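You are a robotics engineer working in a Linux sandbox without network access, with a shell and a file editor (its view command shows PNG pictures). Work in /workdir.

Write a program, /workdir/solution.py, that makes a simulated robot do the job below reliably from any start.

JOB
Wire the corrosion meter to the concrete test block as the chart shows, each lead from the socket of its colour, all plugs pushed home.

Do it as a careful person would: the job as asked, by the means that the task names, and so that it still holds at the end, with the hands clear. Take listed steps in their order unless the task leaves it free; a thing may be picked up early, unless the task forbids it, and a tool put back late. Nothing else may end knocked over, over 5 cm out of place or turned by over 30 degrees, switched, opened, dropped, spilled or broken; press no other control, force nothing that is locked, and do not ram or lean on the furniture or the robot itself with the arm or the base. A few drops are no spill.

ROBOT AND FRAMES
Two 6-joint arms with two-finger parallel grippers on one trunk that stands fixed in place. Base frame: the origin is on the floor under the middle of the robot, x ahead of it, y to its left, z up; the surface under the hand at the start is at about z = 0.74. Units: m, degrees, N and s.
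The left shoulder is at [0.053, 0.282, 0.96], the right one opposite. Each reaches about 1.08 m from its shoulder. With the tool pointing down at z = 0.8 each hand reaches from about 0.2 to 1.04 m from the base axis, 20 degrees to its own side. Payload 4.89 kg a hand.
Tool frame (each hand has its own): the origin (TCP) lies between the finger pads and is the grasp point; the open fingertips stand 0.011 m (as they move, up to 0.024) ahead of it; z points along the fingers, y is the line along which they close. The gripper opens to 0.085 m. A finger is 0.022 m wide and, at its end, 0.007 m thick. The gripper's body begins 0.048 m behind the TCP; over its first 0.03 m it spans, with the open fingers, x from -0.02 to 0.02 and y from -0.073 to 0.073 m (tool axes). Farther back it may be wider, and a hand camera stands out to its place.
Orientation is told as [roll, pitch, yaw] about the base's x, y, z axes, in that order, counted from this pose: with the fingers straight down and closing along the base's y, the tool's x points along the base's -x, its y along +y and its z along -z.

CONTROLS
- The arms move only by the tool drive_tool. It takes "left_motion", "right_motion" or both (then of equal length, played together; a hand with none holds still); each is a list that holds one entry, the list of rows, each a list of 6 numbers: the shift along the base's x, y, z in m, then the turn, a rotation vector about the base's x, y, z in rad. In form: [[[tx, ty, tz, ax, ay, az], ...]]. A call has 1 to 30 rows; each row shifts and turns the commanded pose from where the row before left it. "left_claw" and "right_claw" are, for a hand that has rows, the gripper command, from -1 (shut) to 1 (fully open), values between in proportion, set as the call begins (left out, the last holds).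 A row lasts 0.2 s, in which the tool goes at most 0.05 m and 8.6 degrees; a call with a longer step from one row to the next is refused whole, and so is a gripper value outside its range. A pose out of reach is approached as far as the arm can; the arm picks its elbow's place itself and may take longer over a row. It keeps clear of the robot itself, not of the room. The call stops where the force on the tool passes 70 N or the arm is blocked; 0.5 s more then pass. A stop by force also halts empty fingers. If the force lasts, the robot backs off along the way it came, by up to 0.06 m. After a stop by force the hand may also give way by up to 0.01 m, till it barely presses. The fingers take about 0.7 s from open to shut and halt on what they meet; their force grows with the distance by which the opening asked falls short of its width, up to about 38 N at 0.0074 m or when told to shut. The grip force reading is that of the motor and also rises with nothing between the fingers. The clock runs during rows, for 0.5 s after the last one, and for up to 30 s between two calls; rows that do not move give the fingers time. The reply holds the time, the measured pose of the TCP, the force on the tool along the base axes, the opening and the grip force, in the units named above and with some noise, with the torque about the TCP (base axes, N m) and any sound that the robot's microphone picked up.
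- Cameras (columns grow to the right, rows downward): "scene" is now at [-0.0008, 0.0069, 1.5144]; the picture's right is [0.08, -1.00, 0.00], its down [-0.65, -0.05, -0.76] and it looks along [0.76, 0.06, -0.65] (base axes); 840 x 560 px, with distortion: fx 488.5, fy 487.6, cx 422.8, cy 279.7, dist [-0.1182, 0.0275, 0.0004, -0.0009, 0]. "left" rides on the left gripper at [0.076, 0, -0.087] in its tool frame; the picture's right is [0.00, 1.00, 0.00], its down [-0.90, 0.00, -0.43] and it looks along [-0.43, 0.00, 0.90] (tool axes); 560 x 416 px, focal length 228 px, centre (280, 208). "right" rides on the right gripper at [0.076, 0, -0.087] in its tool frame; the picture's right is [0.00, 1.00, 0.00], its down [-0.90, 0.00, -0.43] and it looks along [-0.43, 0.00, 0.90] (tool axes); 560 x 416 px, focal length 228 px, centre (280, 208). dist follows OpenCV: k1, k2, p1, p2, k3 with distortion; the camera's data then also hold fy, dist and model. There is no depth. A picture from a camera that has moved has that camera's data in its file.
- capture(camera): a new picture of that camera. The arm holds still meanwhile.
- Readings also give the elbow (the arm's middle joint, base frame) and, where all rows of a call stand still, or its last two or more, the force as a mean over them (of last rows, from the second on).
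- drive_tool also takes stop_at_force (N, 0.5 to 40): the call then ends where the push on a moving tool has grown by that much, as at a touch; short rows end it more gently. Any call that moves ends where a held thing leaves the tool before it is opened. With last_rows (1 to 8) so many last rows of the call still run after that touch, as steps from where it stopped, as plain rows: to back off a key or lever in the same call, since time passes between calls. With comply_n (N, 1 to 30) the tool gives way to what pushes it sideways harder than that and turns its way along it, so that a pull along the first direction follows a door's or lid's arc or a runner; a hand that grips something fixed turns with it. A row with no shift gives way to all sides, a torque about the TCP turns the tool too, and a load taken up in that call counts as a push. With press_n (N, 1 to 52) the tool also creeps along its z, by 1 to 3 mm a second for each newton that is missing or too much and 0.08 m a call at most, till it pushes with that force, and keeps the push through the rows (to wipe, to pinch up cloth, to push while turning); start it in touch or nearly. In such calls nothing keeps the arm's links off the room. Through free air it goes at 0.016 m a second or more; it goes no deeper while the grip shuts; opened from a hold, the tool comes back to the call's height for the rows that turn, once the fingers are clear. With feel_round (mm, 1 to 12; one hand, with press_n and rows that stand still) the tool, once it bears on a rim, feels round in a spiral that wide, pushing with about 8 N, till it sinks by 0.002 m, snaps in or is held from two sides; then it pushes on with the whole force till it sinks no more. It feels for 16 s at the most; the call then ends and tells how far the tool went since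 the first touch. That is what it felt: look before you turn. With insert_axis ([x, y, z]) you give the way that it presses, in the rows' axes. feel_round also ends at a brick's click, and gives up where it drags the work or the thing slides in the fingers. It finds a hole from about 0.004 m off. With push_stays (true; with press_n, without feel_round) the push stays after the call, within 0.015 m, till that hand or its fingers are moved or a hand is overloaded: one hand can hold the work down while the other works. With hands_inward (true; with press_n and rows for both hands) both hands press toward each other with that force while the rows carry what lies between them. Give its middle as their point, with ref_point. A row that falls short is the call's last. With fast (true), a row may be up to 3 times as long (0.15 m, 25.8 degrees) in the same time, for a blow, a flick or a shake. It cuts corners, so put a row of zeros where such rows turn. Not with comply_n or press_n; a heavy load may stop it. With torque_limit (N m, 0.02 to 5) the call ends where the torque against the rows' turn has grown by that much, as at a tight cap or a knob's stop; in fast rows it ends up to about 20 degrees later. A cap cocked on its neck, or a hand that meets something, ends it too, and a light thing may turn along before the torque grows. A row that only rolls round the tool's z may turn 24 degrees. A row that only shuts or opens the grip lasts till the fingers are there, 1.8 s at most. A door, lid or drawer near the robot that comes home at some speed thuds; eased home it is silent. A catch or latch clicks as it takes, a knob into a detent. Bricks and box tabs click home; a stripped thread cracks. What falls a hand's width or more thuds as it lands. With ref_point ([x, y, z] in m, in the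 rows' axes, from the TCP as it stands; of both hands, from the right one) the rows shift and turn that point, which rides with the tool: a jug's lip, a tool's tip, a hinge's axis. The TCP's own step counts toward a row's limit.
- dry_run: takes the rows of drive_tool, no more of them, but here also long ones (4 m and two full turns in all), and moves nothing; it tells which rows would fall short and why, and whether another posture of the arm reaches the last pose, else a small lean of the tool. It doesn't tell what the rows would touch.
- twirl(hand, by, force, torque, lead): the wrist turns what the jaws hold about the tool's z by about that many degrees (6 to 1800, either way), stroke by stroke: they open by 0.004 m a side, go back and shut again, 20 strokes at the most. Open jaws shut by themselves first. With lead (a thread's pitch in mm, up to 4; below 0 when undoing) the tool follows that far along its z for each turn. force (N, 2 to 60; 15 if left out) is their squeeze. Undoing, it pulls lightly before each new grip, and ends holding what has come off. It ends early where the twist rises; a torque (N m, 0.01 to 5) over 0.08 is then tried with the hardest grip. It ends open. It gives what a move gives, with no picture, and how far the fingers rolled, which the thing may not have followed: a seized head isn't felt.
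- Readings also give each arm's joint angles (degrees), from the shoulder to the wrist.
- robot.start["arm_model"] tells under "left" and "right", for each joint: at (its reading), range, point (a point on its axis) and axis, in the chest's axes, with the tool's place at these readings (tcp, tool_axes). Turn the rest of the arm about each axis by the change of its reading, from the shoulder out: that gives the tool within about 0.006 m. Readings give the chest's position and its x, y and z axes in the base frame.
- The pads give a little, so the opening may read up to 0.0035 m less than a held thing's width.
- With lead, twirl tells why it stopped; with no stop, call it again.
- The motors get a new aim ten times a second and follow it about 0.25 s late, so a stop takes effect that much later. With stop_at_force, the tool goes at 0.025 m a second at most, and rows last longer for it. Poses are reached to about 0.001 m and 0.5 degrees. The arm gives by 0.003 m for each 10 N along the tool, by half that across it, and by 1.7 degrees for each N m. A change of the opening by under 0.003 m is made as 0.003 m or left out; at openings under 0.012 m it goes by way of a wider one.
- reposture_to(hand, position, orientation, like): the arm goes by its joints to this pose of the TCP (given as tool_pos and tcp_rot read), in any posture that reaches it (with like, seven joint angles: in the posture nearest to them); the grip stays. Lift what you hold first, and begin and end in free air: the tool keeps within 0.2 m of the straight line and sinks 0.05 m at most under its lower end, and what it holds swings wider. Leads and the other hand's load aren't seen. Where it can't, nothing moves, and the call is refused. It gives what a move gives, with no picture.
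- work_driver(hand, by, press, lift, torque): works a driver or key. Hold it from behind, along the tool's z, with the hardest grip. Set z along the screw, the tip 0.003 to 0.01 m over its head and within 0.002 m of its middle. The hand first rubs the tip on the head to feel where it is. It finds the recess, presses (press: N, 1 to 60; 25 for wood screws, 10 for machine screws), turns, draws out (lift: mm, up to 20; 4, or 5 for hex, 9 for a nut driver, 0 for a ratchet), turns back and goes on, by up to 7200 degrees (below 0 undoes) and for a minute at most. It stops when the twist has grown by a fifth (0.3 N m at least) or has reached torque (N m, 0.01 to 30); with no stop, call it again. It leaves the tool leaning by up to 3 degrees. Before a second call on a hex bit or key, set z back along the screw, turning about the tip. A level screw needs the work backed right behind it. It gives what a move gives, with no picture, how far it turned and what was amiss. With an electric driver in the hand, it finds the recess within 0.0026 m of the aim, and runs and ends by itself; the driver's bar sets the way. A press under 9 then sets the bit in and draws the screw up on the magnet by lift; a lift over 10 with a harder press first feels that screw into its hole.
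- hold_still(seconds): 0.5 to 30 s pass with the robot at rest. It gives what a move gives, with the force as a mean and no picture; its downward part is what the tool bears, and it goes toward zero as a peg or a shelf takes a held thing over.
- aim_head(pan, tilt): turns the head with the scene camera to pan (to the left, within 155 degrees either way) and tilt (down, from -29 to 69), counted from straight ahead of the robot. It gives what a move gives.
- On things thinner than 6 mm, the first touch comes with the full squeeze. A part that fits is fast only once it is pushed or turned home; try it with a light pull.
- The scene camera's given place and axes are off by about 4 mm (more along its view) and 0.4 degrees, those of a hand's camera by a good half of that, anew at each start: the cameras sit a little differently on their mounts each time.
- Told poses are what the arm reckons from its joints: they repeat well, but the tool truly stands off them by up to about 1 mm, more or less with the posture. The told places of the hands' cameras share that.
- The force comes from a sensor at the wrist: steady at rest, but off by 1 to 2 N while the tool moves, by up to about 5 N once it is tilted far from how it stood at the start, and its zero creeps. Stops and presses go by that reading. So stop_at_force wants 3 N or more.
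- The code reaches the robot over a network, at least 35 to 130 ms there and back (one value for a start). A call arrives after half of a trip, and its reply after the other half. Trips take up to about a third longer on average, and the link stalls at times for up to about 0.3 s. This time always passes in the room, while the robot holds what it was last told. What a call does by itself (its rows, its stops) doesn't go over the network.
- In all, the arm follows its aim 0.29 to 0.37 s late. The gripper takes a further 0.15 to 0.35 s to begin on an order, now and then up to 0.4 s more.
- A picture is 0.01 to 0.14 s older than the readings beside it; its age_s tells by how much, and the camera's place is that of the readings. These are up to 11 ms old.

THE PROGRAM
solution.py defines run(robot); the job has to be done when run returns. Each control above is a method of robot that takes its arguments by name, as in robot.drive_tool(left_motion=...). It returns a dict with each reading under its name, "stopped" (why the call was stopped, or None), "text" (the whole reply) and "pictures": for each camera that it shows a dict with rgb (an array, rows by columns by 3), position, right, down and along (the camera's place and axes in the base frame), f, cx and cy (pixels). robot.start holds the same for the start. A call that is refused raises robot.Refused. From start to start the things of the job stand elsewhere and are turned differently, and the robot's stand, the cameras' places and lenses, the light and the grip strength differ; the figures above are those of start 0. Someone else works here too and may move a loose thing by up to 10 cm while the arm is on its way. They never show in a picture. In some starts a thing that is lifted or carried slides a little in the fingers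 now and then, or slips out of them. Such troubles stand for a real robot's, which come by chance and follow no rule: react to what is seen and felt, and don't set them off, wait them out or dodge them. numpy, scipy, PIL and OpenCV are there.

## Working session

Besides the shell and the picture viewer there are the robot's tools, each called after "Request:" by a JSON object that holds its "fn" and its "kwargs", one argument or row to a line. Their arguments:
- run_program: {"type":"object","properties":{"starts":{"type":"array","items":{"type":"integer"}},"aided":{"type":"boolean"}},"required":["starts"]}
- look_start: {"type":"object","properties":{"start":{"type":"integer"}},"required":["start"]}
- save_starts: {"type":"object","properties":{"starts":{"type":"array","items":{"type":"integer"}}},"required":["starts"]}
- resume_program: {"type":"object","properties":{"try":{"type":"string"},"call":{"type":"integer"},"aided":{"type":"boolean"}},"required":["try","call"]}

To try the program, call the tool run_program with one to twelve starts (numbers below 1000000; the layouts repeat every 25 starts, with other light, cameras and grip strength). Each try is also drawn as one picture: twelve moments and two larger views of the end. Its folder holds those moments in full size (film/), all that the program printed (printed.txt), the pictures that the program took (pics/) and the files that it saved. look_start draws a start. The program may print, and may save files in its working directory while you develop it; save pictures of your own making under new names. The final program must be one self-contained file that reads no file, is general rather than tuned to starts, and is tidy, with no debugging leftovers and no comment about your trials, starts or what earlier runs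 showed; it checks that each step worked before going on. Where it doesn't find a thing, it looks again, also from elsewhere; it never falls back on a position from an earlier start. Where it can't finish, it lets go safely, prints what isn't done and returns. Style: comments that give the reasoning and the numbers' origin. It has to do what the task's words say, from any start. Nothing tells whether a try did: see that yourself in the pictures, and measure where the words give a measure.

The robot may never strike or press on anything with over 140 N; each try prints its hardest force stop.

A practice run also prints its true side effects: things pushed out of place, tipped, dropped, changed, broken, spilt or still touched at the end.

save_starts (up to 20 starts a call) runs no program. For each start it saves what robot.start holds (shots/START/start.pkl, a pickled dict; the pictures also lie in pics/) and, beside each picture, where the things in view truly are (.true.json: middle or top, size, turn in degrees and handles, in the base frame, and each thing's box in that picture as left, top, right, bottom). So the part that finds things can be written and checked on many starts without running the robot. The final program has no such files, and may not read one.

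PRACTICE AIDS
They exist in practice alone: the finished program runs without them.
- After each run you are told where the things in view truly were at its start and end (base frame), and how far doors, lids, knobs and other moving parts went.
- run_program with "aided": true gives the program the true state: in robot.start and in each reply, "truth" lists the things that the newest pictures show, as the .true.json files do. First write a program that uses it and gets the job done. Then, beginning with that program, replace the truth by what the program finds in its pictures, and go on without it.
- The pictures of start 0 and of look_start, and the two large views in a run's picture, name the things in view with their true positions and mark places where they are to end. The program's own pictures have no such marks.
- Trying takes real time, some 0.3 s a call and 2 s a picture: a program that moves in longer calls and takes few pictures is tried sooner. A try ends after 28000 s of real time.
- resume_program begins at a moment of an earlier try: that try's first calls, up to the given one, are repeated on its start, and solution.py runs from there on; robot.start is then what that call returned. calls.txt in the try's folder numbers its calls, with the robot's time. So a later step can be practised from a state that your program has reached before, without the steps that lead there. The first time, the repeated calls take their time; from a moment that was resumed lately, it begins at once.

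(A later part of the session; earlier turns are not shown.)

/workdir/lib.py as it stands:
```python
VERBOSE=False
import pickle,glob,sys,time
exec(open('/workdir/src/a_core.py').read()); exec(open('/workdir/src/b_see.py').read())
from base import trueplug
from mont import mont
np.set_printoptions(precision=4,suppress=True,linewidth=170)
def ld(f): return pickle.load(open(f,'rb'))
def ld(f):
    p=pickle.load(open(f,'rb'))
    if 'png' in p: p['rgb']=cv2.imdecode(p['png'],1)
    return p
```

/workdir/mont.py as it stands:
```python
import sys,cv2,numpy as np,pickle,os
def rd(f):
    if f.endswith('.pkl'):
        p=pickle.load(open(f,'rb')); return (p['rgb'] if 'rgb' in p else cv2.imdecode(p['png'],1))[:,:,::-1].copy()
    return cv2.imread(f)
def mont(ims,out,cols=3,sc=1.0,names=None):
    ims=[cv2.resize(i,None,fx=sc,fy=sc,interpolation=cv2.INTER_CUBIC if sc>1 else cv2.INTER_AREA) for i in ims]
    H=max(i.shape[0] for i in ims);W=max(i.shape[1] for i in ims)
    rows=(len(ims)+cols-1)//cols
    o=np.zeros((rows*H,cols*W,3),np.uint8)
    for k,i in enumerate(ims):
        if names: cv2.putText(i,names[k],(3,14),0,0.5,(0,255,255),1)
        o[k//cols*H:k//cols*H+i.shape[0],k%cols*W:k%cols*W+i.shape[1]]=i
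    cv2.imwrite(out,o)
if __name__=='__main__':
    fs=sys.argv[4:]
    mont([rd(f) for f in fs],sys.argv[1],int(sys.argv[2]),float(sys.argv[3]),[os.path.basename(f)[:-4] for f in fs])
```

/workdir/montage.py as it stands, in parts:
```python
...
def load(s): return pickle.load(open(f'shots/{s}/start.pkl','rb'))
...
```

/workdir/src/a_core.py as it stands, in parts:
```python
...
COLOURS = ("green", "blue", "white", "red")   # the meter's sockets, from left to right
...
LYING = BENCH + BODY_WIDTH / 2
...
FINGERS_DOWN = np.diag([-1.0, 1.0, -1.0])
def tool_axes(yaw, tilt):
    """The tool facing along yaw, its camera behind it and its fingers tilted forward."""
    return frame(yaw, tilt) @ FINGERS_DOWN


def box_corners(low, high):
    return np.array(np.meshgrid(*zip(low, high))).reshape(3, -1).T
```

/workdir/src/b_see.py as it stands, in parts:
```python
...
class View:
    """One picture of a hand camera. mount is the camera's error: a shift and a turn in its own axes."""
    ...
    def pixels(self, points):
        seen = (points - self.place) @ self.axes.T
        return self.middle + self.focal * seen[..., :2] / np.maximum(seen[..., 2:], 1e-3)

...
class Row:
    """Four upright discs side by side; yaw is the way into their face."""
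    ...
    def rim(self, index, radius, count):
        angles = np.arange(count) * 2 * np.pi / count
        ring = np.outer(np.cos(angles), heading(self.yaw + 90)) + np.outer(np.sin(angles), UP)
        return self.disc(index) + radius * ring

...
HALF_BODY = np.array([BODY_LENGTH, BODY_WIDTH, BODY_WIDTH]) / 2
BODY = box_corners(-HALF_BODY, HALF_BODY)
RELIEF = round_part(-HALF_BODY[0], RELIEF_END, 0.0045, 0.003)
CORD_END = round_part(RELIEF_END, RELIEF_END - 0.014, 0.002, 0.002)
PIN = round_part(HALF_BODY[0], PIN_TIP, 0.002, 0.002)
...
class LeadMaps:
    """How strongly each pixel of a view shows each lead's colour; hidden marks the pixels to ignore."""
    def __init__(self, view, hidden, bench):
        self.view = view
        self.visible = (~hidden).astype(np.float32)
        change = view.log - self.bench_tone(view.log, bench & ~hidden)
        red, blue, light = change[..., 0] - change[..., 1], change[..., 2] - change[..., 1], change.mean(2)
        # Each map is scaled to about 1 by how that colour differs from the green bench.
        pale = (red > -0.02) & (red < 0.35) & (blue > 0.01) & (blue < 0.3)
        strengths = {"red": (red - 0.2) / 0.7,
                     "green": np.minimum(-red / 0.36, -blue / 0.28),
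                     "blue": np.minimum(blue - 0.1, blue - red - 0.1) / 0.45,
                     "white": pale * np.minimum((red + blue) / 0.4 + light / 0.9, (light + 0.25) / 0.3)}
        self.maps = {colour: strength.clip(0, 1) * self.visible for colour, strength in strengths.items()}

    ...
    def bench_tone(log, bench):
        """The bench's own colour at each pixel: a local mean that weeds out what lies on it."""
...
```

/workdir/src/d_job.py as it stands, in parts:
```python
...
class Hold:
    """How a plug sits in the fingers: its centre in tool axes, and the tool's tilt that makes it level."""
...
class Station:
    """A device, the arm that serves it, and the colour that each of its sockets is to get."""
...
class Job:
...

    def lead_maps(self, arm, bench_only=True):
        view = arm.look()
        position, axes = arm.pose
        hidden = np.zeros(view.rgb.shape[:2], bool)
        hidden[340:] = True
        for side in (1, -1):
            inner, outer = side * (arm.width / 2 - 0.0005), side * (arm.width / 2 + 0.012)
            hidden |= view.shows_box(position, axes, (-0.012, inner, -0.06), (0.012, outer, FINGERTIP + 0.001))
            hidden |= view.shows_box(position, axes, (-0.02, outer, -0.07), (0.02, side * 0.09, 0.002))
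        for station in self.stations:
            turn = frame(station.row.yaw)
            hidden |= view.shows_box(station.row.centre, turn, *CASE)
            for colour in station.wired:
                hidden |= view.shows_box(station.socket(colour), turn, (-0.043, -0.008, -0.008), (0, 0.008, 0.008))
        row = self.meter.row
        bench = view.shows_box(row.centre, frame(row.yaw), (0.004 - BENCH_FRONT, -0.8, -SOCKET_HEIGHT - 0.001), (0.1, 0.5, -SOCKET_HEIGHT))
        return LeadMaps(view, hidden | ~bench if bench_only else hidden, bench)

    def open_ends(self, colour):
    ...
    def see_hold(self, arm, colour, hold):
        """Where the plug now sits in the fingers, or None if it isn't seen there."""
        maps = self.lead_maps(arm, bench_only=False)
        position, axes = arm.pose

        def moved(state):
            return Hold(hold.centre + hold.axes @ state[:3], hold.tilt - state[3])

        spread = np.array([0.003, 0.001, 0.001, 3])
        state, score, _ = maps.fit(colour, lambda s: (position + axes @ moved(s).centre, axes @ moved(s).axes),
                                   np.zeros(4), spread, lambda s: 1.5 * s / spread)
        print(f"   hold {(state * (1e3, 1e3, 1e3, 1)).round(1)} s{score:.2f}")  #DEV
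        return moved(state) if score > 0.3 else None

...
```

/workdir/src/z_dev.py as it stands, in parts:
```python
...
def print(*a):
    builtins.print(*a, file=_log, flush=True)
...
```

```bash
cd /workdir; cat runs/008_start1/log.txt | cut -c1-170; grep -h -E "push|probe|feel" runs/008_start5/log.txt | cut -c1-120
```

```text
[0][1][2][3][4][5]block [ 0.8197 -0.2353  0.7901] 0.03 [-1.3  0.2  5.2 -0.4 -1.8  1.2] 0.08
[6][7][8][9][10][11]meter [0.8204 0.0867 0.7901] 0.2 [-1.7 -1.7  1.5  0.5  1.1  0.1] 0.09
[12]chart 0.62 Row(centre=array([1.0603859, 0.024    , 0.898    ]), yaw=-2, pitch=0.084) [np.float64(2.12), np.float64(1.63)]
[13][14]move blue meter [0.774 0.214] 87 s0.99 c0.00 of 8
[15]   hover [0.7748 0.214 ] 87 s0.98 c0.00
   short 0.0009 width 0.0319
[16][17]move blue block [ 0.755 -0.341] -91 s0.99 c0.00 of 8
[18]   hover [ 0.7546 -0.3405] -91 s0.97 c0.00
   short 0.0001 width 0.0319
[19][20]move white block [ 0.779 -0.226] -76 s0.95 c0.00 of 8
[21]   hover [ 0.779  -0.2273] -77 s0.88 c0.00
   short -0.0002 width 0.0319
[22][23]wire white block [ 0.699 -0.227] -86 s0.99 c0.00 of 8
[24]   hover [ 0.6983 -0.2294] -87 s1.00 c0.00
   short -0.0005 width 0.0128
[25][26]   hold [ 0.6  0.1 -0.7 -2.2] s0.60
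[27][28]   probe True [ 7.4  0.5 -2.1] [-2.9  1.  -2.4]
   push 15 True [19.9  0.8 -1.5] [-1.   0.3  0.3]
[29][30][31][32]wire red block [ 0.615 -0.282] -90 s0.99 c0.00 of 7
[33]   hover [ 0.6145 -0.2826] -90 s0.99 c0.00
   short -0.0004 width 0.0128
[34][35]   hold [ 0.7 -0.1 -0.5 -2.9] s0.96
[36][37]   probe False [ 6.1  0.4 -1.6] [ 0.5 -0.4  0.3]
[38]   !! 128 ["right joints allow a turn about the tool's z of: [170.0, -180.0]", 'the right tool went since the first touch: [0.0064, 0.0, 0.001]', 'stopped in row 3 (r
   feel [15.2  0.5 -0.6] [-0.7  0.2  1.4] [-0.4, -13.5, 0.3] stopped in row 3 (right hand): it sank and bears again, or is held from two sides; the commanded pose is now 
[39]   push 15 False [16.9  0.8 -0.4] [-0.3 -0.7 -0.6]
   push 22 True [21.1  0.7 -0.6] [-0.9 -0.9 -0.1]
[40][41][42][43]wire green meter [0.676 0.175] 89 s0.99 c0.00 of 6
[44]   hover [0.6756 0.1744] 89 s0.96 c0.00
   short 0.0012 width 0.0128
[45][46]   hold [ 0.6 -0.3 -0.6 -4.1] s0.58
[47][48]   probe False [ 0.6  0.6 -0.5] [-2.3 -0.3  0.1]
[49]   !! 159 ["left joints allow a turn about the tool's z of: [180.0, -160.0]", 'the left tool went since the first touch: [0.0141, -0.0013, -0.0004]', 'stopped in row 
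   feel [15.  -1.3 -0.6] [-3.  -0.9  0.1] [0.1, -13.1, 0.1] stopped in row 3 (left hand): it sank and bears again, or is held from two sides; the commanded pose is now th
[50]   push 15 True [18.8 -1.1 -0.4] [ 5.2 -1.7 -0.7]
[51][52][53][54]wire blue block [ 0.719 -0.341] -91 s1.00 c0.00 of 5
[55]   hover [ 0.7188 -0.3418] -91 s0.99 c0.00
   short -0.0003 width 0.0128
[56][57]   hold [ 1.1 -0.  -0.5 -2.9] s0.96
[58][59]   probe False [ 5.1  0.  -2.1] [0.7 1.2 0.2]
[60]   !! 189 ["right joints allow a turn about the tool's z of: [170.0, -170.0]", 'the right tool went since the first touch: [0.0098, 0.0013, 0.0021]', 'stopped in row 
   feel [18.7  1.4  0. ] [-0.5 -0.3  0.5] [-1.5, -12.1, -0.2] stopped in row 3 (right hand): it sank and bears again, or is held from two sides; the commanded pose is now
[61]   push 15 True [21.4  1.5  0.3] [-0.8 -0.4  0.9]
[62][63][64][65]wire green block [ 0.678 -0.35 ] -89 s0.99 c0.00 of 4
[66]   hover [ 0.6777 -0.3507] -90 s0.98 c0.00
   short 0.0001 width 0.0133
[67][68]   hold [ 0.6 -0.  -0.5 -2.9] s0.98
[69][70]   probe False [ 1.7  0.5 -0.3] [-0.4 -0.1 -0.1]
[71]   !! 219 ["right joints allow a turn about the tool's z of: [170.0, -170.0]", 'the right tool went since the first touch: [0.0134, 0.0002, -0.0008]', 'stopped in row
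   feel [15.1  0.6 -0.7] [-1.6  0.1  0.4] [-0.1, -13.6, 0.0] stopped in row 3 (right hand): it sank and bears again, or is held from two sides; the commanded pose is now 
[72]   push 15 False [18.3  0.5 -0.6] [ 5.2 -0.8 -0.8]
   push 22 True [20.7  0.7 -0.2] [-0.2 -0.3 -0.1]
[73][74][75][76]wire blue meter [0.687 0.207] 91 s0.98 c0.00 of 3
[77]   hover [0.6867 0.207 ] 91 s0.94 c0.00
   short 0.0000 width 0.0128
[78][79]   hold [ 1.5 -0.3 -0.5 -3.7] s0.96
[80][81]   probe True [ 6.5 -1.  -2.4] [-3.5 -2.5 -3.9]
   push 15 False [14.  -1.  -1.8] [ 0.8 -1.7 -2.1]
   push 22 False [17.6 -0.7 -1.5] [ 3.4 -2.4  0. ]
   push 28 True [20.2 -1.3 -0.7] [-3.4 -1.   0.8]
[82][83][84][85]wire red meter [0.616 0.285] 89 s0.95 c0.00 of 2
[86]   hover [0.6161 0.2845] 89 s0.88 c0.00
   short -0.0006 width 0.0128
[87][88]   hold [ 1.3 -0.4 -0.2 -2.7] s0.93
[89][90]   probe False [ 1.5 -0.6 -0.7] [-1.6 -0.6 -0.5]
[91]   !! 279 ["left joints allow a turn about the tool's z of: [190.0, -150.0]", 'the left tool went since the first touch: [0.0142, -0.0007, 0.0003]', 'stopped in row 3
   feel [16.1 -1.2  0. ] [-3.1 -0.9 -0.8] [0.0, -11.2, 0.1] stopped in row 3 (left hand): it sank and bears again, or is held from two sides; the commanded pose is now th
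[92]   push 15 True [21.2 -1.1  0.1] [-2.6 -0.8 -0.1]
[93][94][95][96]wire white meter [0.695 0.337] 93 s0.90 c0.00 of 1
[97]   hover [0.6949 0.3368] 95 s0.91 c0.00
   short -0.0006 width 0.0128
[98][99]   hold [ 3.  -1.7 -1.2 -7.7] s0.33
[100][101]   probe False [ 3.6 -0.3 -0.7] [-2.1 -0.7  0.5]
[102]   !! 309 ["left joints allow a turn about the tool's z of: [190.0, -150.0]", 'the left tool went since the first touch: [0.0065, -0.002, -0.0024]', 'stopped in row 
   feel [10.2 -2.5 -2.7] [-2.7 -0.3  0.2] [-0.3, -17.3, 0.5] stopped in row 3 (left hand): it sank and bears again, or is held from two sides; the commanded pose is now t
[103]   push 15 False [13.7 -2.8 -2.2] [ 0.6 -1.3  1.2]
   push 22 False [14.3 -2.7 -1.7] [-0.1 -0.9  2.7]
   push 28 False [15.3 -2.9 -1.5] [-0.7 -0.6  2.9]
   push 34 False [19.1 -2.7 -1.2] [-2.8 -0.3  2.9]
   push 40 True [23.6 -2.9 -0.6] [-22.3   2.    5.9]
[104][105]END t 436.0 calls 321 [['blue', 'green', 'red', 'white'], ['blue', 'green', 'red', 'white']]
[21][22]   probe True [ 6.4  0.7 -1.4] [-3.8  2.6 -1.9]
   push 15 False [13.8  0.7 -0.9] [ 2.3  1.2 -1. ]
   push 22 False [14.7  0.7 -0.6] [ 0.1  1.2 -0.8]
   push 28 False [16.5  0.6 -0.9] [ 0.   2.7 -0.4]
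   push 34 True [20.1  0.7 -0.2] [-31.9   6.8   5.6]
[33][34]   probe True [ 6.9 -0.5 -1.2] [-4.3  1.7 -1.9]
   push 15 True [18.8 -0.4 -1. ] [-1.9  0.7 -0.9]
[42][43]   probe False [ 2.3 -0.4 -1.1] [-0.2  0.6 -1. ]
   feel [13.8  0.1 -0.4] [-1.5  0.4 -0.3] [-0.2, -12.3, -0.2] stopped in row 3 (right hand): it sank and bears again, or
[45]   push 15 False [15.2  0.  -0.3] [ 0.7  0.1 -1.6]
   push 22 False [16.3  0.1 -0.2] [-0.3  0.1 -1.1]
   push 28 True [19.2  0.1 -0.3] [-0.8 -0.3  0.5]
[53][54]   probe False [ 1.8 -0.  -1.1] [ 0.  -0.1 -2.4]
   feel [13.1 -0.  -1.1] [-1.8  0.  -1.1] [-0.1, -14.2, 0.1] stopped in row 3 (right hand): it sank and bears again, or 
[56]   push 15 True [18.7  0.1 -0.6] [-0.2 -0.5 -1.7]
[64][65]   probe False [ 3.6 -0.2 -1.5] [ 1.4  0.5 -3.7]
   feel [19.6 -0.3 -0.3] [-2.3  0.4 -1.5] [0.0, -12.9, 0.1] stopped in row 3 (right hand): it sank and bears again, or i
[67]   push 15 False [19.6 -0.3 -0.2] [-1.9  0.3 -0.8]
   push 22 False [19.7 -0.3 -0.2] [-1.9 -0.9  0.2]
   push 28 False [20.  -0.1 -0. ] [-4.4 -1.3  0.8]
   push 34 False [20.7  0.  -0.2] [-34.4  -3.5   6.4]
   push 40 False [20.7  0.  -0.3] [-33.9  -3.5   6.2]
[75][76]   probe False [ 3.6 -0.3  0.7] [-0.9 -0.4 -0.3]
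   feel [10.4  1.6 -2.6] [-1.4 -0.1 -0.5] [-0.3, -17.4, 0.3] stopped in row 3 (left hand): it sank and bears again, or i
[78]   push 15 False [12.5  1.7 -2.7] [-0.4 -0.1  2.3]
   push 22 False [12.9  1.8 -2.2] [ 0.4 -0.3  2.6]
   push 28 False [14.6  1.7 -1.5] [-0.7  0.2  2.5]
   push 34 False [21.8  1.9 -0.9] [-26.    3.6   6.6]
   push 40 False [21.8  1.9 -0.9] [-26.1   3.6   6.6]
[86][87]   probe False [ 1.2 -0.2 -0.4] [-0.5  0.1 -0.9]
   feel [ 9.   0.1 -0.5] [-0.9 -0.5 -0.2] [1.2, -14.5, 0.4] stopped in row 3 (left hand): it sank and bears again, or is
[89]   push 15 False [14.4  0.3 -0.2] [-1.5  0.4 -0.9]
   push 22 False [15.9  0.3 -0.1] [0.9 0.  1.4]
   push 28 False [17.9  0.2 -0.3] [ 4.4 -0.3  0.6]
   push 34 True [21.2  0.1  0.1] [-25.7   4.    6. ]
[97][98]   probe False [ 1.8 -0.1 -0.8] [-0.2  0.  -1.7]
   feel [13.4  0.9 -0.5] [-2.3 -0.3 -1.4] [-0.2, -14.3, -0.4] stopped in row 3 (left hand): it sank and bears again, or 
[100]   push 15 False [15.2  0.9  0. ] [ 0.5 -0.6 -0.2]
   push 22 True [20.2  0.9 -0.1] [-1.1 -0.2  1. ]
```

View /workdir/runs/008_start1/film.png

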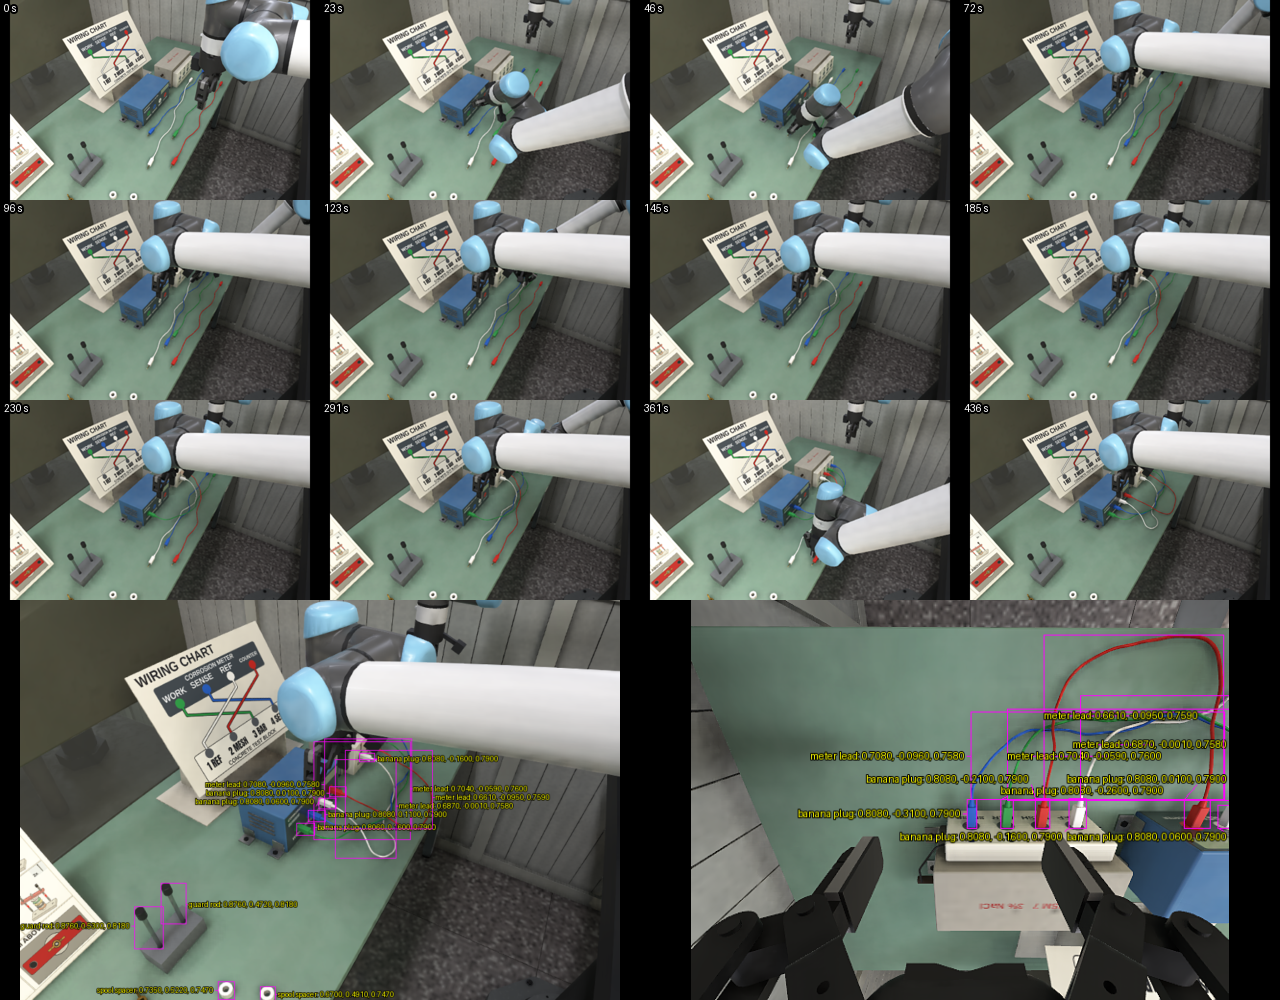

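```bash
cd /workdir && cat >> lib.py <<'E'
exec(open('/workdir/src/c_arm.py').read()); exec(open('/workdir/src/d_job.py').read())
def posep(p):
    h=p['side']; return np.array(p['read'][h+'_tool_pos']),Rotation.from_euler('xyz',p['read'][h+'_tcp_rot'],degrees=True).as_matrix()@FINGERS_DOWN
def trueheld(p):
    t,R=posep(p); near=t+R[:,2]*0.024
    P=[x for x in p['truth'] if x['name']=='banana plug']
    x=min(P,key=lambda x:np.linalg.norm(np.array(x['centre'])-near)); c=np.array(x['centre'])
    ends=[np.array(e) for x2 in p['truth'] if x2['name']=='meter lead' for e in x2['corners']]
    e=min(ends,key=lambda e:abs(np.linalg.norm(e-c)-0.028))
    return c,e,x
E
cat > t8.py <<'E'
from lib import *
for d in sys.argv[1:]:
    fs=sorted(glob.glob(d+'/shot*'))
    for i,f in enumerate(fs):
        if 'see_hold' not in f: continue
        out=[]
        for g in fs[i-1:i+3]:
            p=ld(g); c,e,x=trueheld(p); t,R=posep(p); A=R@tool_axes(0,13).T
            l=(c-t)@A*1e3; dd=(c-e)@A
            out.append('%5.1f %4.1f %5.1f p%3.0f t%d'%(*l,np.degrees(np.arctan2(dd[2],dd[0])),x.get('tilt',0)))
        print(f[-25:-13],' | '.join(out),'|',((c-[0,0,0.79])*1e3).round(), x['foot_top_z'])
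E
python3 t8.py runs/008*
```

```text
hot023_right  10.2  0.5 -18.5 p  4 t93 |  10.4  0.5 -18.5 p  4 t93 |   9.9 -0.4 -18.8 p  5 t94 |  10.6 -0.7 -19.2 p  6 t93 | [ 782. -311.    3.] [0.785, 0.801]
hot037_right  13.3 -0.4 -23.2 p -0 t90 |  13.8  0.3 -24.3 p  0 t92 |  13.5 -0.1 -24.0 p  1 t95 |  12.9 -0.2 -23.9 p  1 t95 | [ 785. -260.    0.] [0.781, 0.799]
shot048_left  10.7 -0.4 -24.1 p -0 t90 |  10.4 -0.1 -24.1 p -0 t90 |  10.5  0.5 -23.9 p  0 t96 |  11.2  0.2 -25.0 p -2 t96 | [780.  58.   3.] [0.784, 0.803]
hot059_right  14.6  0.0 -22.5 p -0 t90 |  14.7 -0.0 -22.6 p -0 t90 |  13.9 -0.7 -23.3 p -1 t93 |  14.2 -0.8 -22.8 p  1 t93 | [ 785. -210.    0.] [0.782, 0.798]
shot070_left  12.3  0.0 -21.5 p  0 t90 |  12.3 -0.1 -21.9 p  0 t90 |  13.4  0.9 -22.4 p  2 t96 |  12.7  0.6 -22.0 p  2 t96 | [782. 110.   1.] [0.781, 0.801]
hot081_right  14.2 -0.5 -21.6 p  1 t90 |  14.2 -0.3 -22.3 p  1 t90 |  14.1 -0.6 -21.4 p  3 t92 |  14.3 -0.2 -21.9 p  2 t93 | [ 784. -161.    1.] [0.782, 0.799]
shot092_left  13.1 -0.8 -23.9 p -0 t90 |  13.2  0.1 -24.8 p -2 t90 |  12.5  0.7 -24.4 p -0 t94 |  12.5  0.4 -24.0 p -0 t94 | [781.   9.   2.] [0.783, 0.8]
shot103_left  12.9 -0.4 -23.6 p -0 t90 |  12.9  0.3 -24.2 p -0 t90 |  12.6  0.7 -23.8 p -0 t94 |  13.0  0.9 -23.7 p -0 t94 | [784. 159.   2.] [0.783, 0.8]
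hot026_right  12.3 -0.2 -22.4 p  2 t90 |  11.6 -0.4 -22.6 p -0 t90 |  11.7 -0.1 -22.8 p  0 t92 |  12.3  0.6 -22.6 p -0 t92 | [ 783. -160.    1.] [0.783, 0.798]
hot035_right  11.9 -0.2 -22.4 p  0 t90 |  11.7  0.2 -22.9 p  0 t90 |  11.4 -0.2 -22.3 p  1 t93 |  11.8  0.3 -23.2 p -1 t93 | [ 782. -210.    1.] [0.783, 0.799]
shot046_left  12.0 -0.7 -24.2 p  2 t90 |  12.0  0.0 -24.0 p  0 t90 |  12.3 -0.1 -24.5 p  0 t94 |  11.9 -0.1 -24.7 p  0 t94 | [783. 161.   1.] [0.783, 0.8]
hot057_right  12.2 -0.3 -22.7 p  2 t90 |  12.2  0.2 -22.6 p  0 t90 |  12.4  0.4 -22.6 p  1 t93 |  12.4 -0.3 -22.8 p  1 t93 | [ 782. -311.    1.] [0.783, 0.799]
hot068_right  11.6  0.4 -23.1 p -0 t90 |  11.4 -0.3 -24.0 p -2 t90 |  11.8 -0.3 -23.1 p  1 t93 |  11.8 -0.4 -23.0 p  1 t93 | [ 783. -260.    2.] [0.784, 0.8]
shot079_left  10.8 -0.2 -23.0 p  0 t90 |  10.7 -0.2 -23.8 p  0 t90 |  11.1  0.2 -22.8 p  0 t94 |  11.7 -0.5 -23.2 p  0 t94 | [783. 111.   1.] [0.782, 0.8]
shot088_left  14.2 -0.6 -21.3 p  2 t90 |  14.1 -0.4 -21.2 p  2 t90 |  14.6 -0.7 -21.5 p  1 t93 |  14.1 -0.8 -22.0 p  2 t94 | [782.  11.   1.] [0.783, 0.8]
shot099_left  11.4  0.2 -22.4 p -0 t90 |  10.9  0.3 -23.1 p -0 t90 |  11.9 -0.7 -23.2 p 19 t98 |  12.1 -0.3 -22.9 p 62 t98 | [781.  63.   1.] [0.781, 0.801]
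shot020_left  12.8 -0.5 -23.5 p  2 t90 |  12.8 -0.3 -23.5 p -0 t90 |  12.8  0.6 -24.0 p  1 t93 |  13.2  0.4 -23.8 p  1 t93 | [783. 158.   0.] [0.781, 0.798]
hot032_right  12.9 -0.6 -23.7 p  2 t90 |  13.3 -0.8 -24.4 p -0 t90 |  12.6 -0.0 -23.9 p  0 t92 |  12.4  0.5 -23.8 p  1 t91 | [ 783. -310.    1.] [0.784, 0.798]
hot041_right  11.2  0.0 -22.4 p  0 t90 |  11.1 -0.8 -23.0 p  0 t90 |  10.9  0.0 -22.8 p  0 t92 |  10.9  0.5 -22.7 p  0 t92 | [ 783. -160.    1.] [0.783, 0.798]
hot052_right  11.5  0.0 -21.8 p -0 t90 |  12.3  0.0 -22.9 p -2 t90 |  11.2 -0.2 -22.4 p -1 t92 |  11.2 -0.3 -22.4 p -1 t92 | [ 783. -260.    1.] [0.783, 0.799]
hot063_right  12.0 -0.1 -23.0 p -0 t90 |  12.4  0.0 -23.7 p -0 t90 |  11.6 -0.1 -23.7 p -0 t92 |  12.0  0.2 -23.3 p  0 t92 | [ 784. -210.    1.] [0.783, 0.798]
shot074_left  13.1  0.1 -22.4 p -0 t90 |  13.2 -0.1 -22.5 p -0 t90 |  13.6  0.2 -22.4 p  0 t96 |  12.6  0.4 -22.9 p  0 t96 | [780.  58.   1.] [0.782, 0.801]
shot085_left  13.4  0.1 -22.9 p  2 t90 |  14.3 -0.2 -23.2 p -0 t90 |  14.5 -0.4 -22.9 p171 t95 |  13.8  0.5 -23.7 p  7 t95 | [783.   9.   0.] [0.782, 0.799]
shot096_left  14.7  0.1 -23.0 p  2 t90 |  14.7 -0.2 -22.9 p  0 t90 |  15.2 -0.1 -23.4 p -0 t94 |  14.4  0.4 -23.2 p -0 t94 | [783. 109.   0.] [0.781, 0.799]
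```

```bash
cd /workdir && cat >> lib.py <<'E'
class FakeArm:
    def __init__(s,p,mount): s.p=p; s.mount=mount; s.pose=posep(p); s.width=p['read'][p['side']+'_width']
    def look(s): return View(s.p,s.mount)
def fakejob(d):
    st=pickle.load(open(d+'/state.pkl','rb')); j=Job.__new__(Job)
    j.meter=Station('meter',None,1,COLOURS); j.block=Station('block',None,-1,None); j.stations=j.meter,j.block
    for s in j.stations: s.row=Row(*st[s.name][:2]); s.colours=st[s.name][3]
    j.mounts={'left':st['meter'][2],'right':st['block'][2]}
    return j
def heldcolours(d):
    import re
    out={};col=None
    for l in open(d+'/log.txt'):
        m=re.search(r'(wire|move|\w+) (green|blue|white|red) (meter|block)',l)
        for n in re.findall(r'\[(\d+)\](?=\[|\s|\w)',l): out[int(n)]=col
        if m: col=m.group(2)
    return out
def outline(im,v,c,A,o,k,parts=None):
    for part in parts or (BODY,RELIEF,PIN):
        h=cv2.convexHull(((v.pixels(c+part@A.T)-o+.5)*k).astype(np.int32)); cv2.polylines(im,[h],True,(255,0,255),1)
E
cat > t8.py <<'E'
from lib import *
ims=[]
for d in sys.argv[1:]:
    j=fakejob(d); C=heldcolours(d)
    fs=sorted(glob.glob(d+'/shot*'))
    for i,f in enumerate(fs):
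        if 'see_hold' not in f or C[i] not in('white','green'): continue
        for k in (i,i+1):
            p=ld(fs[k]); a=FakeArm(p,j.mounts[p['side']]); M=j.lead_maps(a,False)
            c,e,x=trueheld(p); t,R=a.pose; A=R@tool_axes(0,13).T
            o=np.array([255,195]); cut=np.s_[195:305,255:305]
            im=cv2.resize(p['rgb'][cut][:,:,::-1],None,fx=3,fy=3,interpolation=cv2.INTER_CUBIC)
            m=np.dstack([M.maps[C[i]],M.maps[C[i]],np.maximum(M.maps[C[i]],0.4*(1-M.visible))])[cut]
            im2=cv2.resize((m*255).astype(np.uint8),None,fx=3,fy=3,interpolation=cv2.INTER_NEAREST)
            outline(im2,M.view,c-0.004*A[:,0],A,o,3)
            ims.append(np.vstack([im,im2]))
mont(ims,'v/a.png',12)
E
python3 t8.py runs/008*
```

```text
(no output)
```

View /workdir/v/a.png

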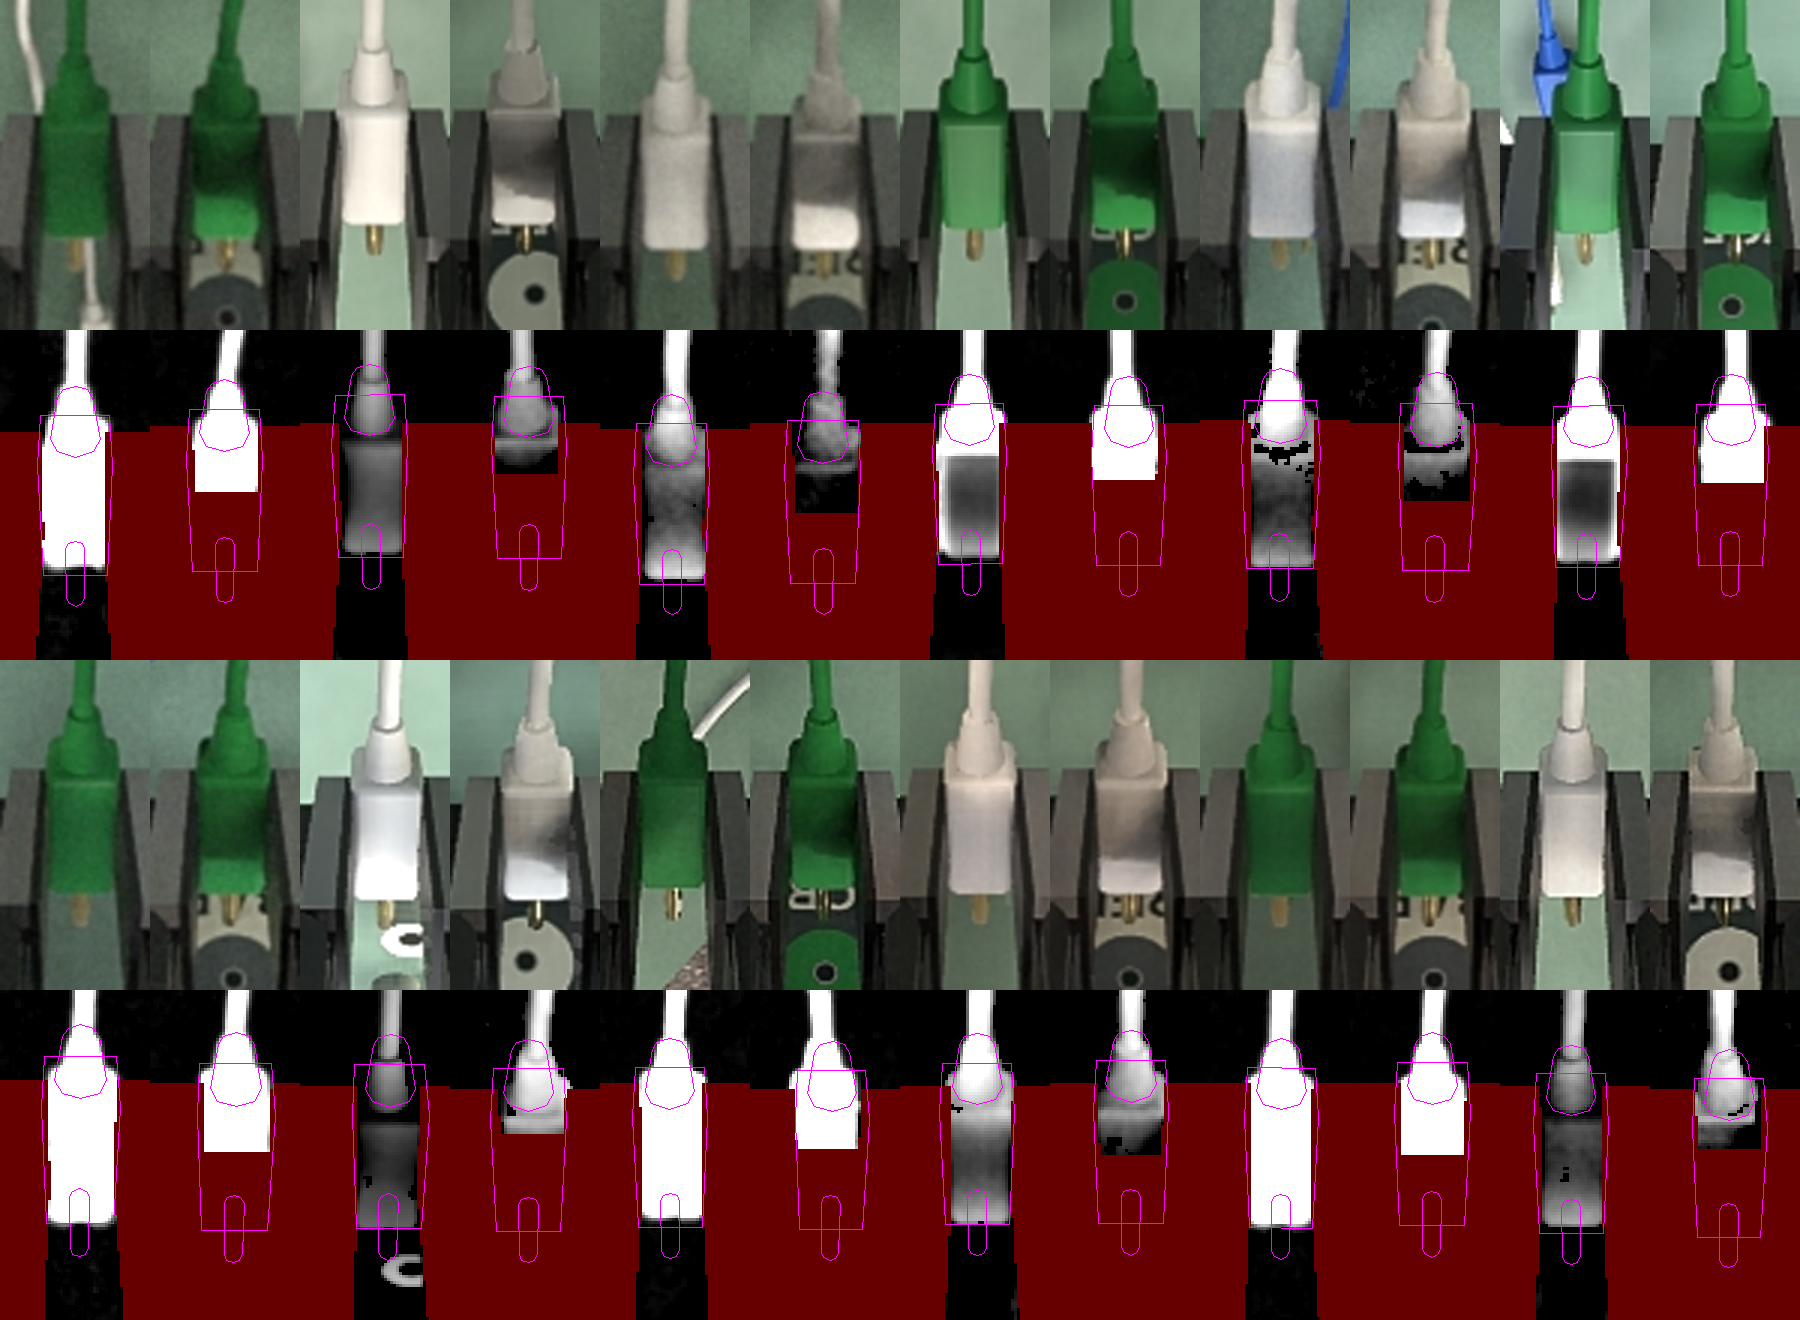

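```bash
cd /workdir && cat > t9.py <<'E'
from lib import *
ims=[]
for d in sys.argv[1:]:
    j=fakejob(d); C=heldcolours(d); print(d,[ (s.row.centre,s.row.yaw) for s in j.stations],j.mounts)
    fs=sorted(glob.glob(d+'/shot*'))
    for i,f in enumerate(fs):
        if 'see_hold' not in f: continue
        p=ld(fs[i+1]); v=View(p,j.mounts[p['side']]); st=j.meter if p['side']=='left' else j.block
        t,R=posep(p); o=np.array([260,250]); cut=np.s_[250:325,260:300]
        im=cv2.resize((255*(p['rgb'][cut][:,:,::-1]/255)**0.6).astype(np.uint8),None,fx=4,fy=4,interpolation=cv2.INTER_CUBIC)
        for q in list(st.row.rim(st.colours.index(C[i]),0.004,8))+[t+R@[-0.025,0,0.028],t+R@[-0.01,0,0.028]]:
            cv2.circle(im,tuple(((v.pixels(q)-o+.5)*4).astype(int).tolist()),1,(255,0,255),-1)
        cv2.putText(im,p['side'][0],(2,12),0,0.5,(0,255,255))
        ims.append(im)
mont(ims,'v/a.png',8,1.2)
E
python3 t9.py runs/008*
```

```text
runs/008_start0 [(array([0.8186, 0.0843, 0.7909]), np.float64(-0.07982504798957261)), (array([ 0.8206, -0.2344,  0.7894]), np.float64(0.08948119452162805))] {'left': array([ 0.0001, -0.0003,  0.0008,  0.0004,  0.0008, -0.0045]), 'right': array([-0.0002, -0.001 ,  0.0021, -0.0022,  0.0012, -0.0017])}
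runs/008_start1 [(array([0.8204, 0.0867, 0.7901]), np.float64(0.19838592396793062)), (array([ 0.8197, -0.2353,  0.7901]), np.float64(0.026393246314880218))] {'left': array([-0.0017, -0.0017,  0.0015,  0.0005,  0.0011,  0.0001]), 'right': array([-0.0013,  0.0002,  0.0052, -0.0004, -0.0018,  0.0012])}
runs/008_start5 [(array([0.8188, 0.0839, 0.7893]), np.float64(-0.1378581087446695)), (array([ 0.8209, -0.2351,  0.7905]), np.float64(0.1368375037373097))] {'left': array([-0.0007, -0.001 ,  0.0006,  0.0016, -0.0038, -0.0009]), 'right': array([-0.0013, -0.0005, -0.0002,  0.0007,  0.0033, -0.0008])}
```

View /workdir/v/a.png

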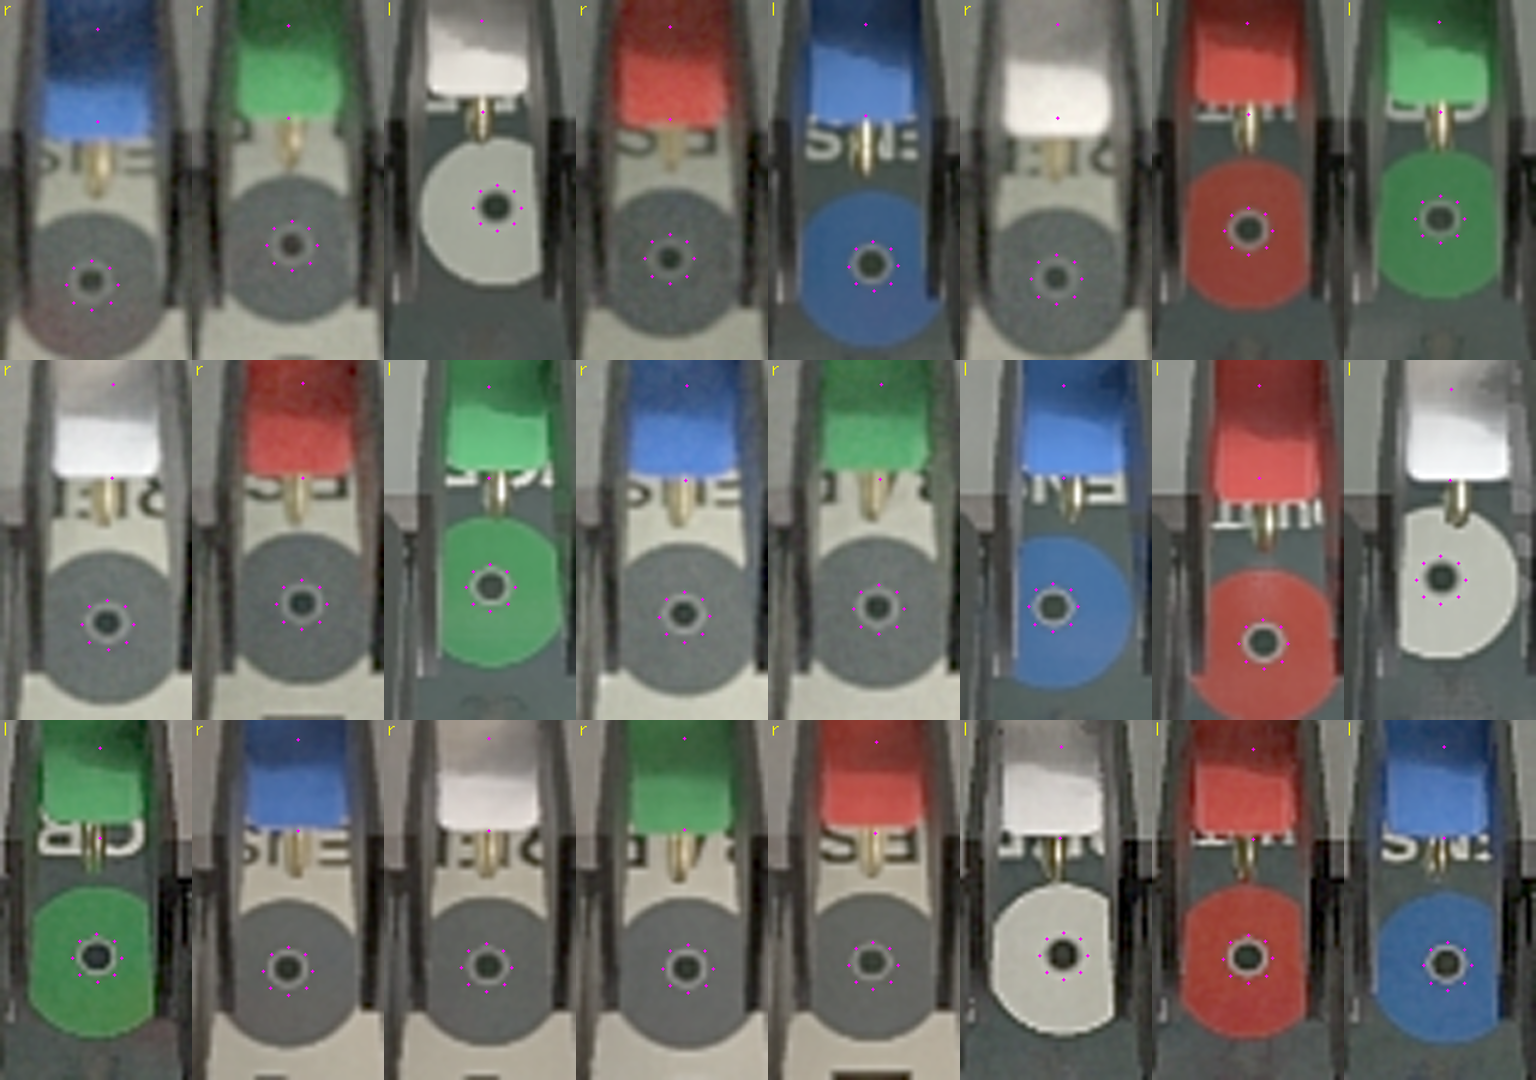

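```bash
cd /workdir && python3 - <<'E'
p='/workdir/src/b_see.py'; s=open(p).read()
s=s.replace('''BODY = box_corners(-HALF_BODY, HALF_BODY)
''','''BODY = np.vstack([box_corners(bevel - HALF_BODY, HALF_BODY - bevel) for bevel in 0.0012 * (1 - np.eye(3))])
''')
s=s.replace('''        change = view.log - self.bench_tone(view.log, bench & ~hidden)
''','''        tone = self.bench_tone(view.log, bench)
        change = view.log - tone
''')
s=s.replace('''        pale = (red > -0.02) & (red < 0.35) & (blue > 0.01) & (blue < 0.3)
''','''        # White lacks the bench's green, of which glare leaves little; the black fingers lack it too.
        neutral = (red + blue) / np.maximum(tone @ np.float32([-1, 2, -1]), 0.12)
        pale = (red > -0.02) & (red < 0.35) & (blue > 0.01) & (blue < 0.3)
''')
s=s.replace('''pale * np.minimum((red + blue) / 0.4 + light / 0.9, (light + 0.25) / 0.3)''','''pale * np.minimum(neutral + light.clip(0) - 0.2, (light + 0.55) / 0.3)''')
open(p,'w').write(s)
p='/workdir/src/d_job.py'; s=open(p).read()
s=s.replace('''        return LeadMaps(view, hidden | ~bench if bench_only else hidden, bench)
''','''        bench &= ~hidden
        if holding:
            bench[200:, 250:310] = False
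        return LeadMaps(view, np.zeros_like(bench) if holding else ~bench, bench)
''').replace("bench_only=True","holding=False").replace("bench_only=False","holding=True")
open(p,'w').write(s)
E
cat > t8.py <<'E'
from lib import *
ims=[]
for d in sys.argv[1:]:
    j=fakejob(d); C=heldcolours(d)
    fs=sorted(glob.glob(d+'/shot*'))
    for i,f in enumerate(fs):
        if 'see_hold' not in f: continue
        for k in (i,i+1):
            p=ld(fs[k]); a=FakeArm(p,j.mounts[p['side']]); M=j.lead_maps(a,True)
            p0=ld(fs[i-1]); c,e,x=trueheld(p0); t,R=posep(p0); c[2]=LYING
            h0=Hold(((c-t)@R-0.004*tool_axes(0,13).T[:,0])*[1,0,1],13)
            print(p['side'][0],C[i],end=''); h=j.see_hold(a,C[i],h0) or h0
            if C[i] not in('white','green'): continue
            t,R=a.pose
            o=np.array([255,195]); cut=np.s_[195:305,255:305]
            im=cv2.resize(p['rgb'][cut][:,:,::-1],None,fx=3,fy=3,interpolation=cv2.INTER_CUBIC)
            m=np.dstack([M.maps[C[i]],M.maps[C[i]],np.maximum(M.maps[C[i]],0.4*(1-M.visible))])[cut]
            im2=cv2.resize((m*255).astype(np.uint8),None,fx=3,fy=3,interpolation=cv2.INTER_NEAREST)
            outline(im2,M.view,t+R@h.centre,R@h.axes,o,3)
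            ims.append(np.vstack([im,im2]))
mont(ims,'v/a.png',12)
E
python3 t8.py runs/008* | paste - -
```

```text
r blue   hold [1.2 0.5 2.4 2.5] s0.86	r blue   hold [3.  0.  1.6 4. ] s0.88
r green   hold [-1.3  0.3  0.1 -1.4] s0.95	r green   hold [ 1.   0.1 -0.2 -0.6] s0.89
l white   hold [ 2.9  0.5 -0.8 -2.7] s0.86	l white   hold [ 2.5 -0.6 -0.5  1.5] s0.55
r red   hold [-2.   0.3  0.7 -1.7] s0.84	r red   hold [ 0.1  0.3  0.6 -1.9] s0.81
l blue   hold [ 0.6  0.7  0.9 -1.4] s0.85	l blue   hold [ 0.  -0.4  0.7  1.8] s0.67
r white   hold [ 0.5  0.5 -0.4 -0.7] s0.85	r white   hold [ 2.7 -0.1 -0.7  1.3] s0.67
l red   hold [ 0.2  0.5  0.7 -2.4] s0.78	l red   hold [-0.4 -0.3  0.8  0.1] s0.60
l green   hold [-1.2  0.9  0.9 -2.5] s0.74	l green   hold [-0.6 -0.3  0.4  0.2] s0.63
r white   hold [ 0.9 -0.   0.   0.4] s0.90	r white   hold [ 1.9 -0.7 -0.9  0.8] s0.64
r red   hold [ 0.  -0.   0.8 -1.4] s0.86	r red   hold [ 0.  -0.4  0.7 -0.7] s0.88
l green   hold [ 0.4 -0.2  0.8 -2.4] s0.72	l green   hold [0.9 1.  0.6 0.1] s0.62
r blue   hold [ 0.9  0.1  0.6 -1.3] s0.96	r blue   hold [ 0.5 -0.2  0.3 -0.9] s0.92
r green   hold [ 0.9  0.  -0.1 -0.5] s0.99	r green   hold [ 0.3 -0.7  0.1 -1. ] s0.98
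l blue   hold [ 1.2 -0.3  0.8 -2.1] s0.84	l blue   hold [1.8 1.3 0.6 0.1] s0.77
l red   hold [ 0.5 -0.3  0.8 -1.8] s0.79	l red   hold [0.8 0.8 1.1 1.1] s0.71
l white   hold [ 4.6 -0.1 -1.3 -4.1] s0.68	l white   hold [ 2.3  0.8 -0.6  0.3] s0.67
l green   hold [-0.6  0.1  0.3 -1.8] s0.90	l green   hold [-1.2 -1.  -0.2 -0.4] s0.82
r blue   hold [ 0.2 -0.3  0.9 -0.4] s0.95	r blue   hold [ 1.4 -0.2  0.3 -0.4] s0.96
r white   hold [ 0.2 -0.2  0.4  0.9] s0.83	r white   hold [ 2.4 -0.  -0.5  1.5] s0.64
r green   hold [ 0.5 -0.2  0.2 -0.6] s0.99	r green   hold [ 1.3 -0.4  0.1 -0.8] s0.97
r red   hold [-0.1 -0.5  0.8 -0.8] s0.89	r red   hold [ 0.3 -0.4  0.6 -0.8] s0.87
l white   hold [ 2.5  0.1 -1.3 -2.7] s0.87	l white   hold [ 1.7 -1.1 -1.1  0.3] s0.40
l red   hold [-0.1  0.2  0.2 -2.8] s0.84	l red   hold [-0.9 -1.1  0.5 -0.2] s0.58
l blue   hold [-0.9 -0.1  0.6 -2.3] s0.82	l blue   hold [-1.1 -0.9  0.3 -0.2] s0.64
```

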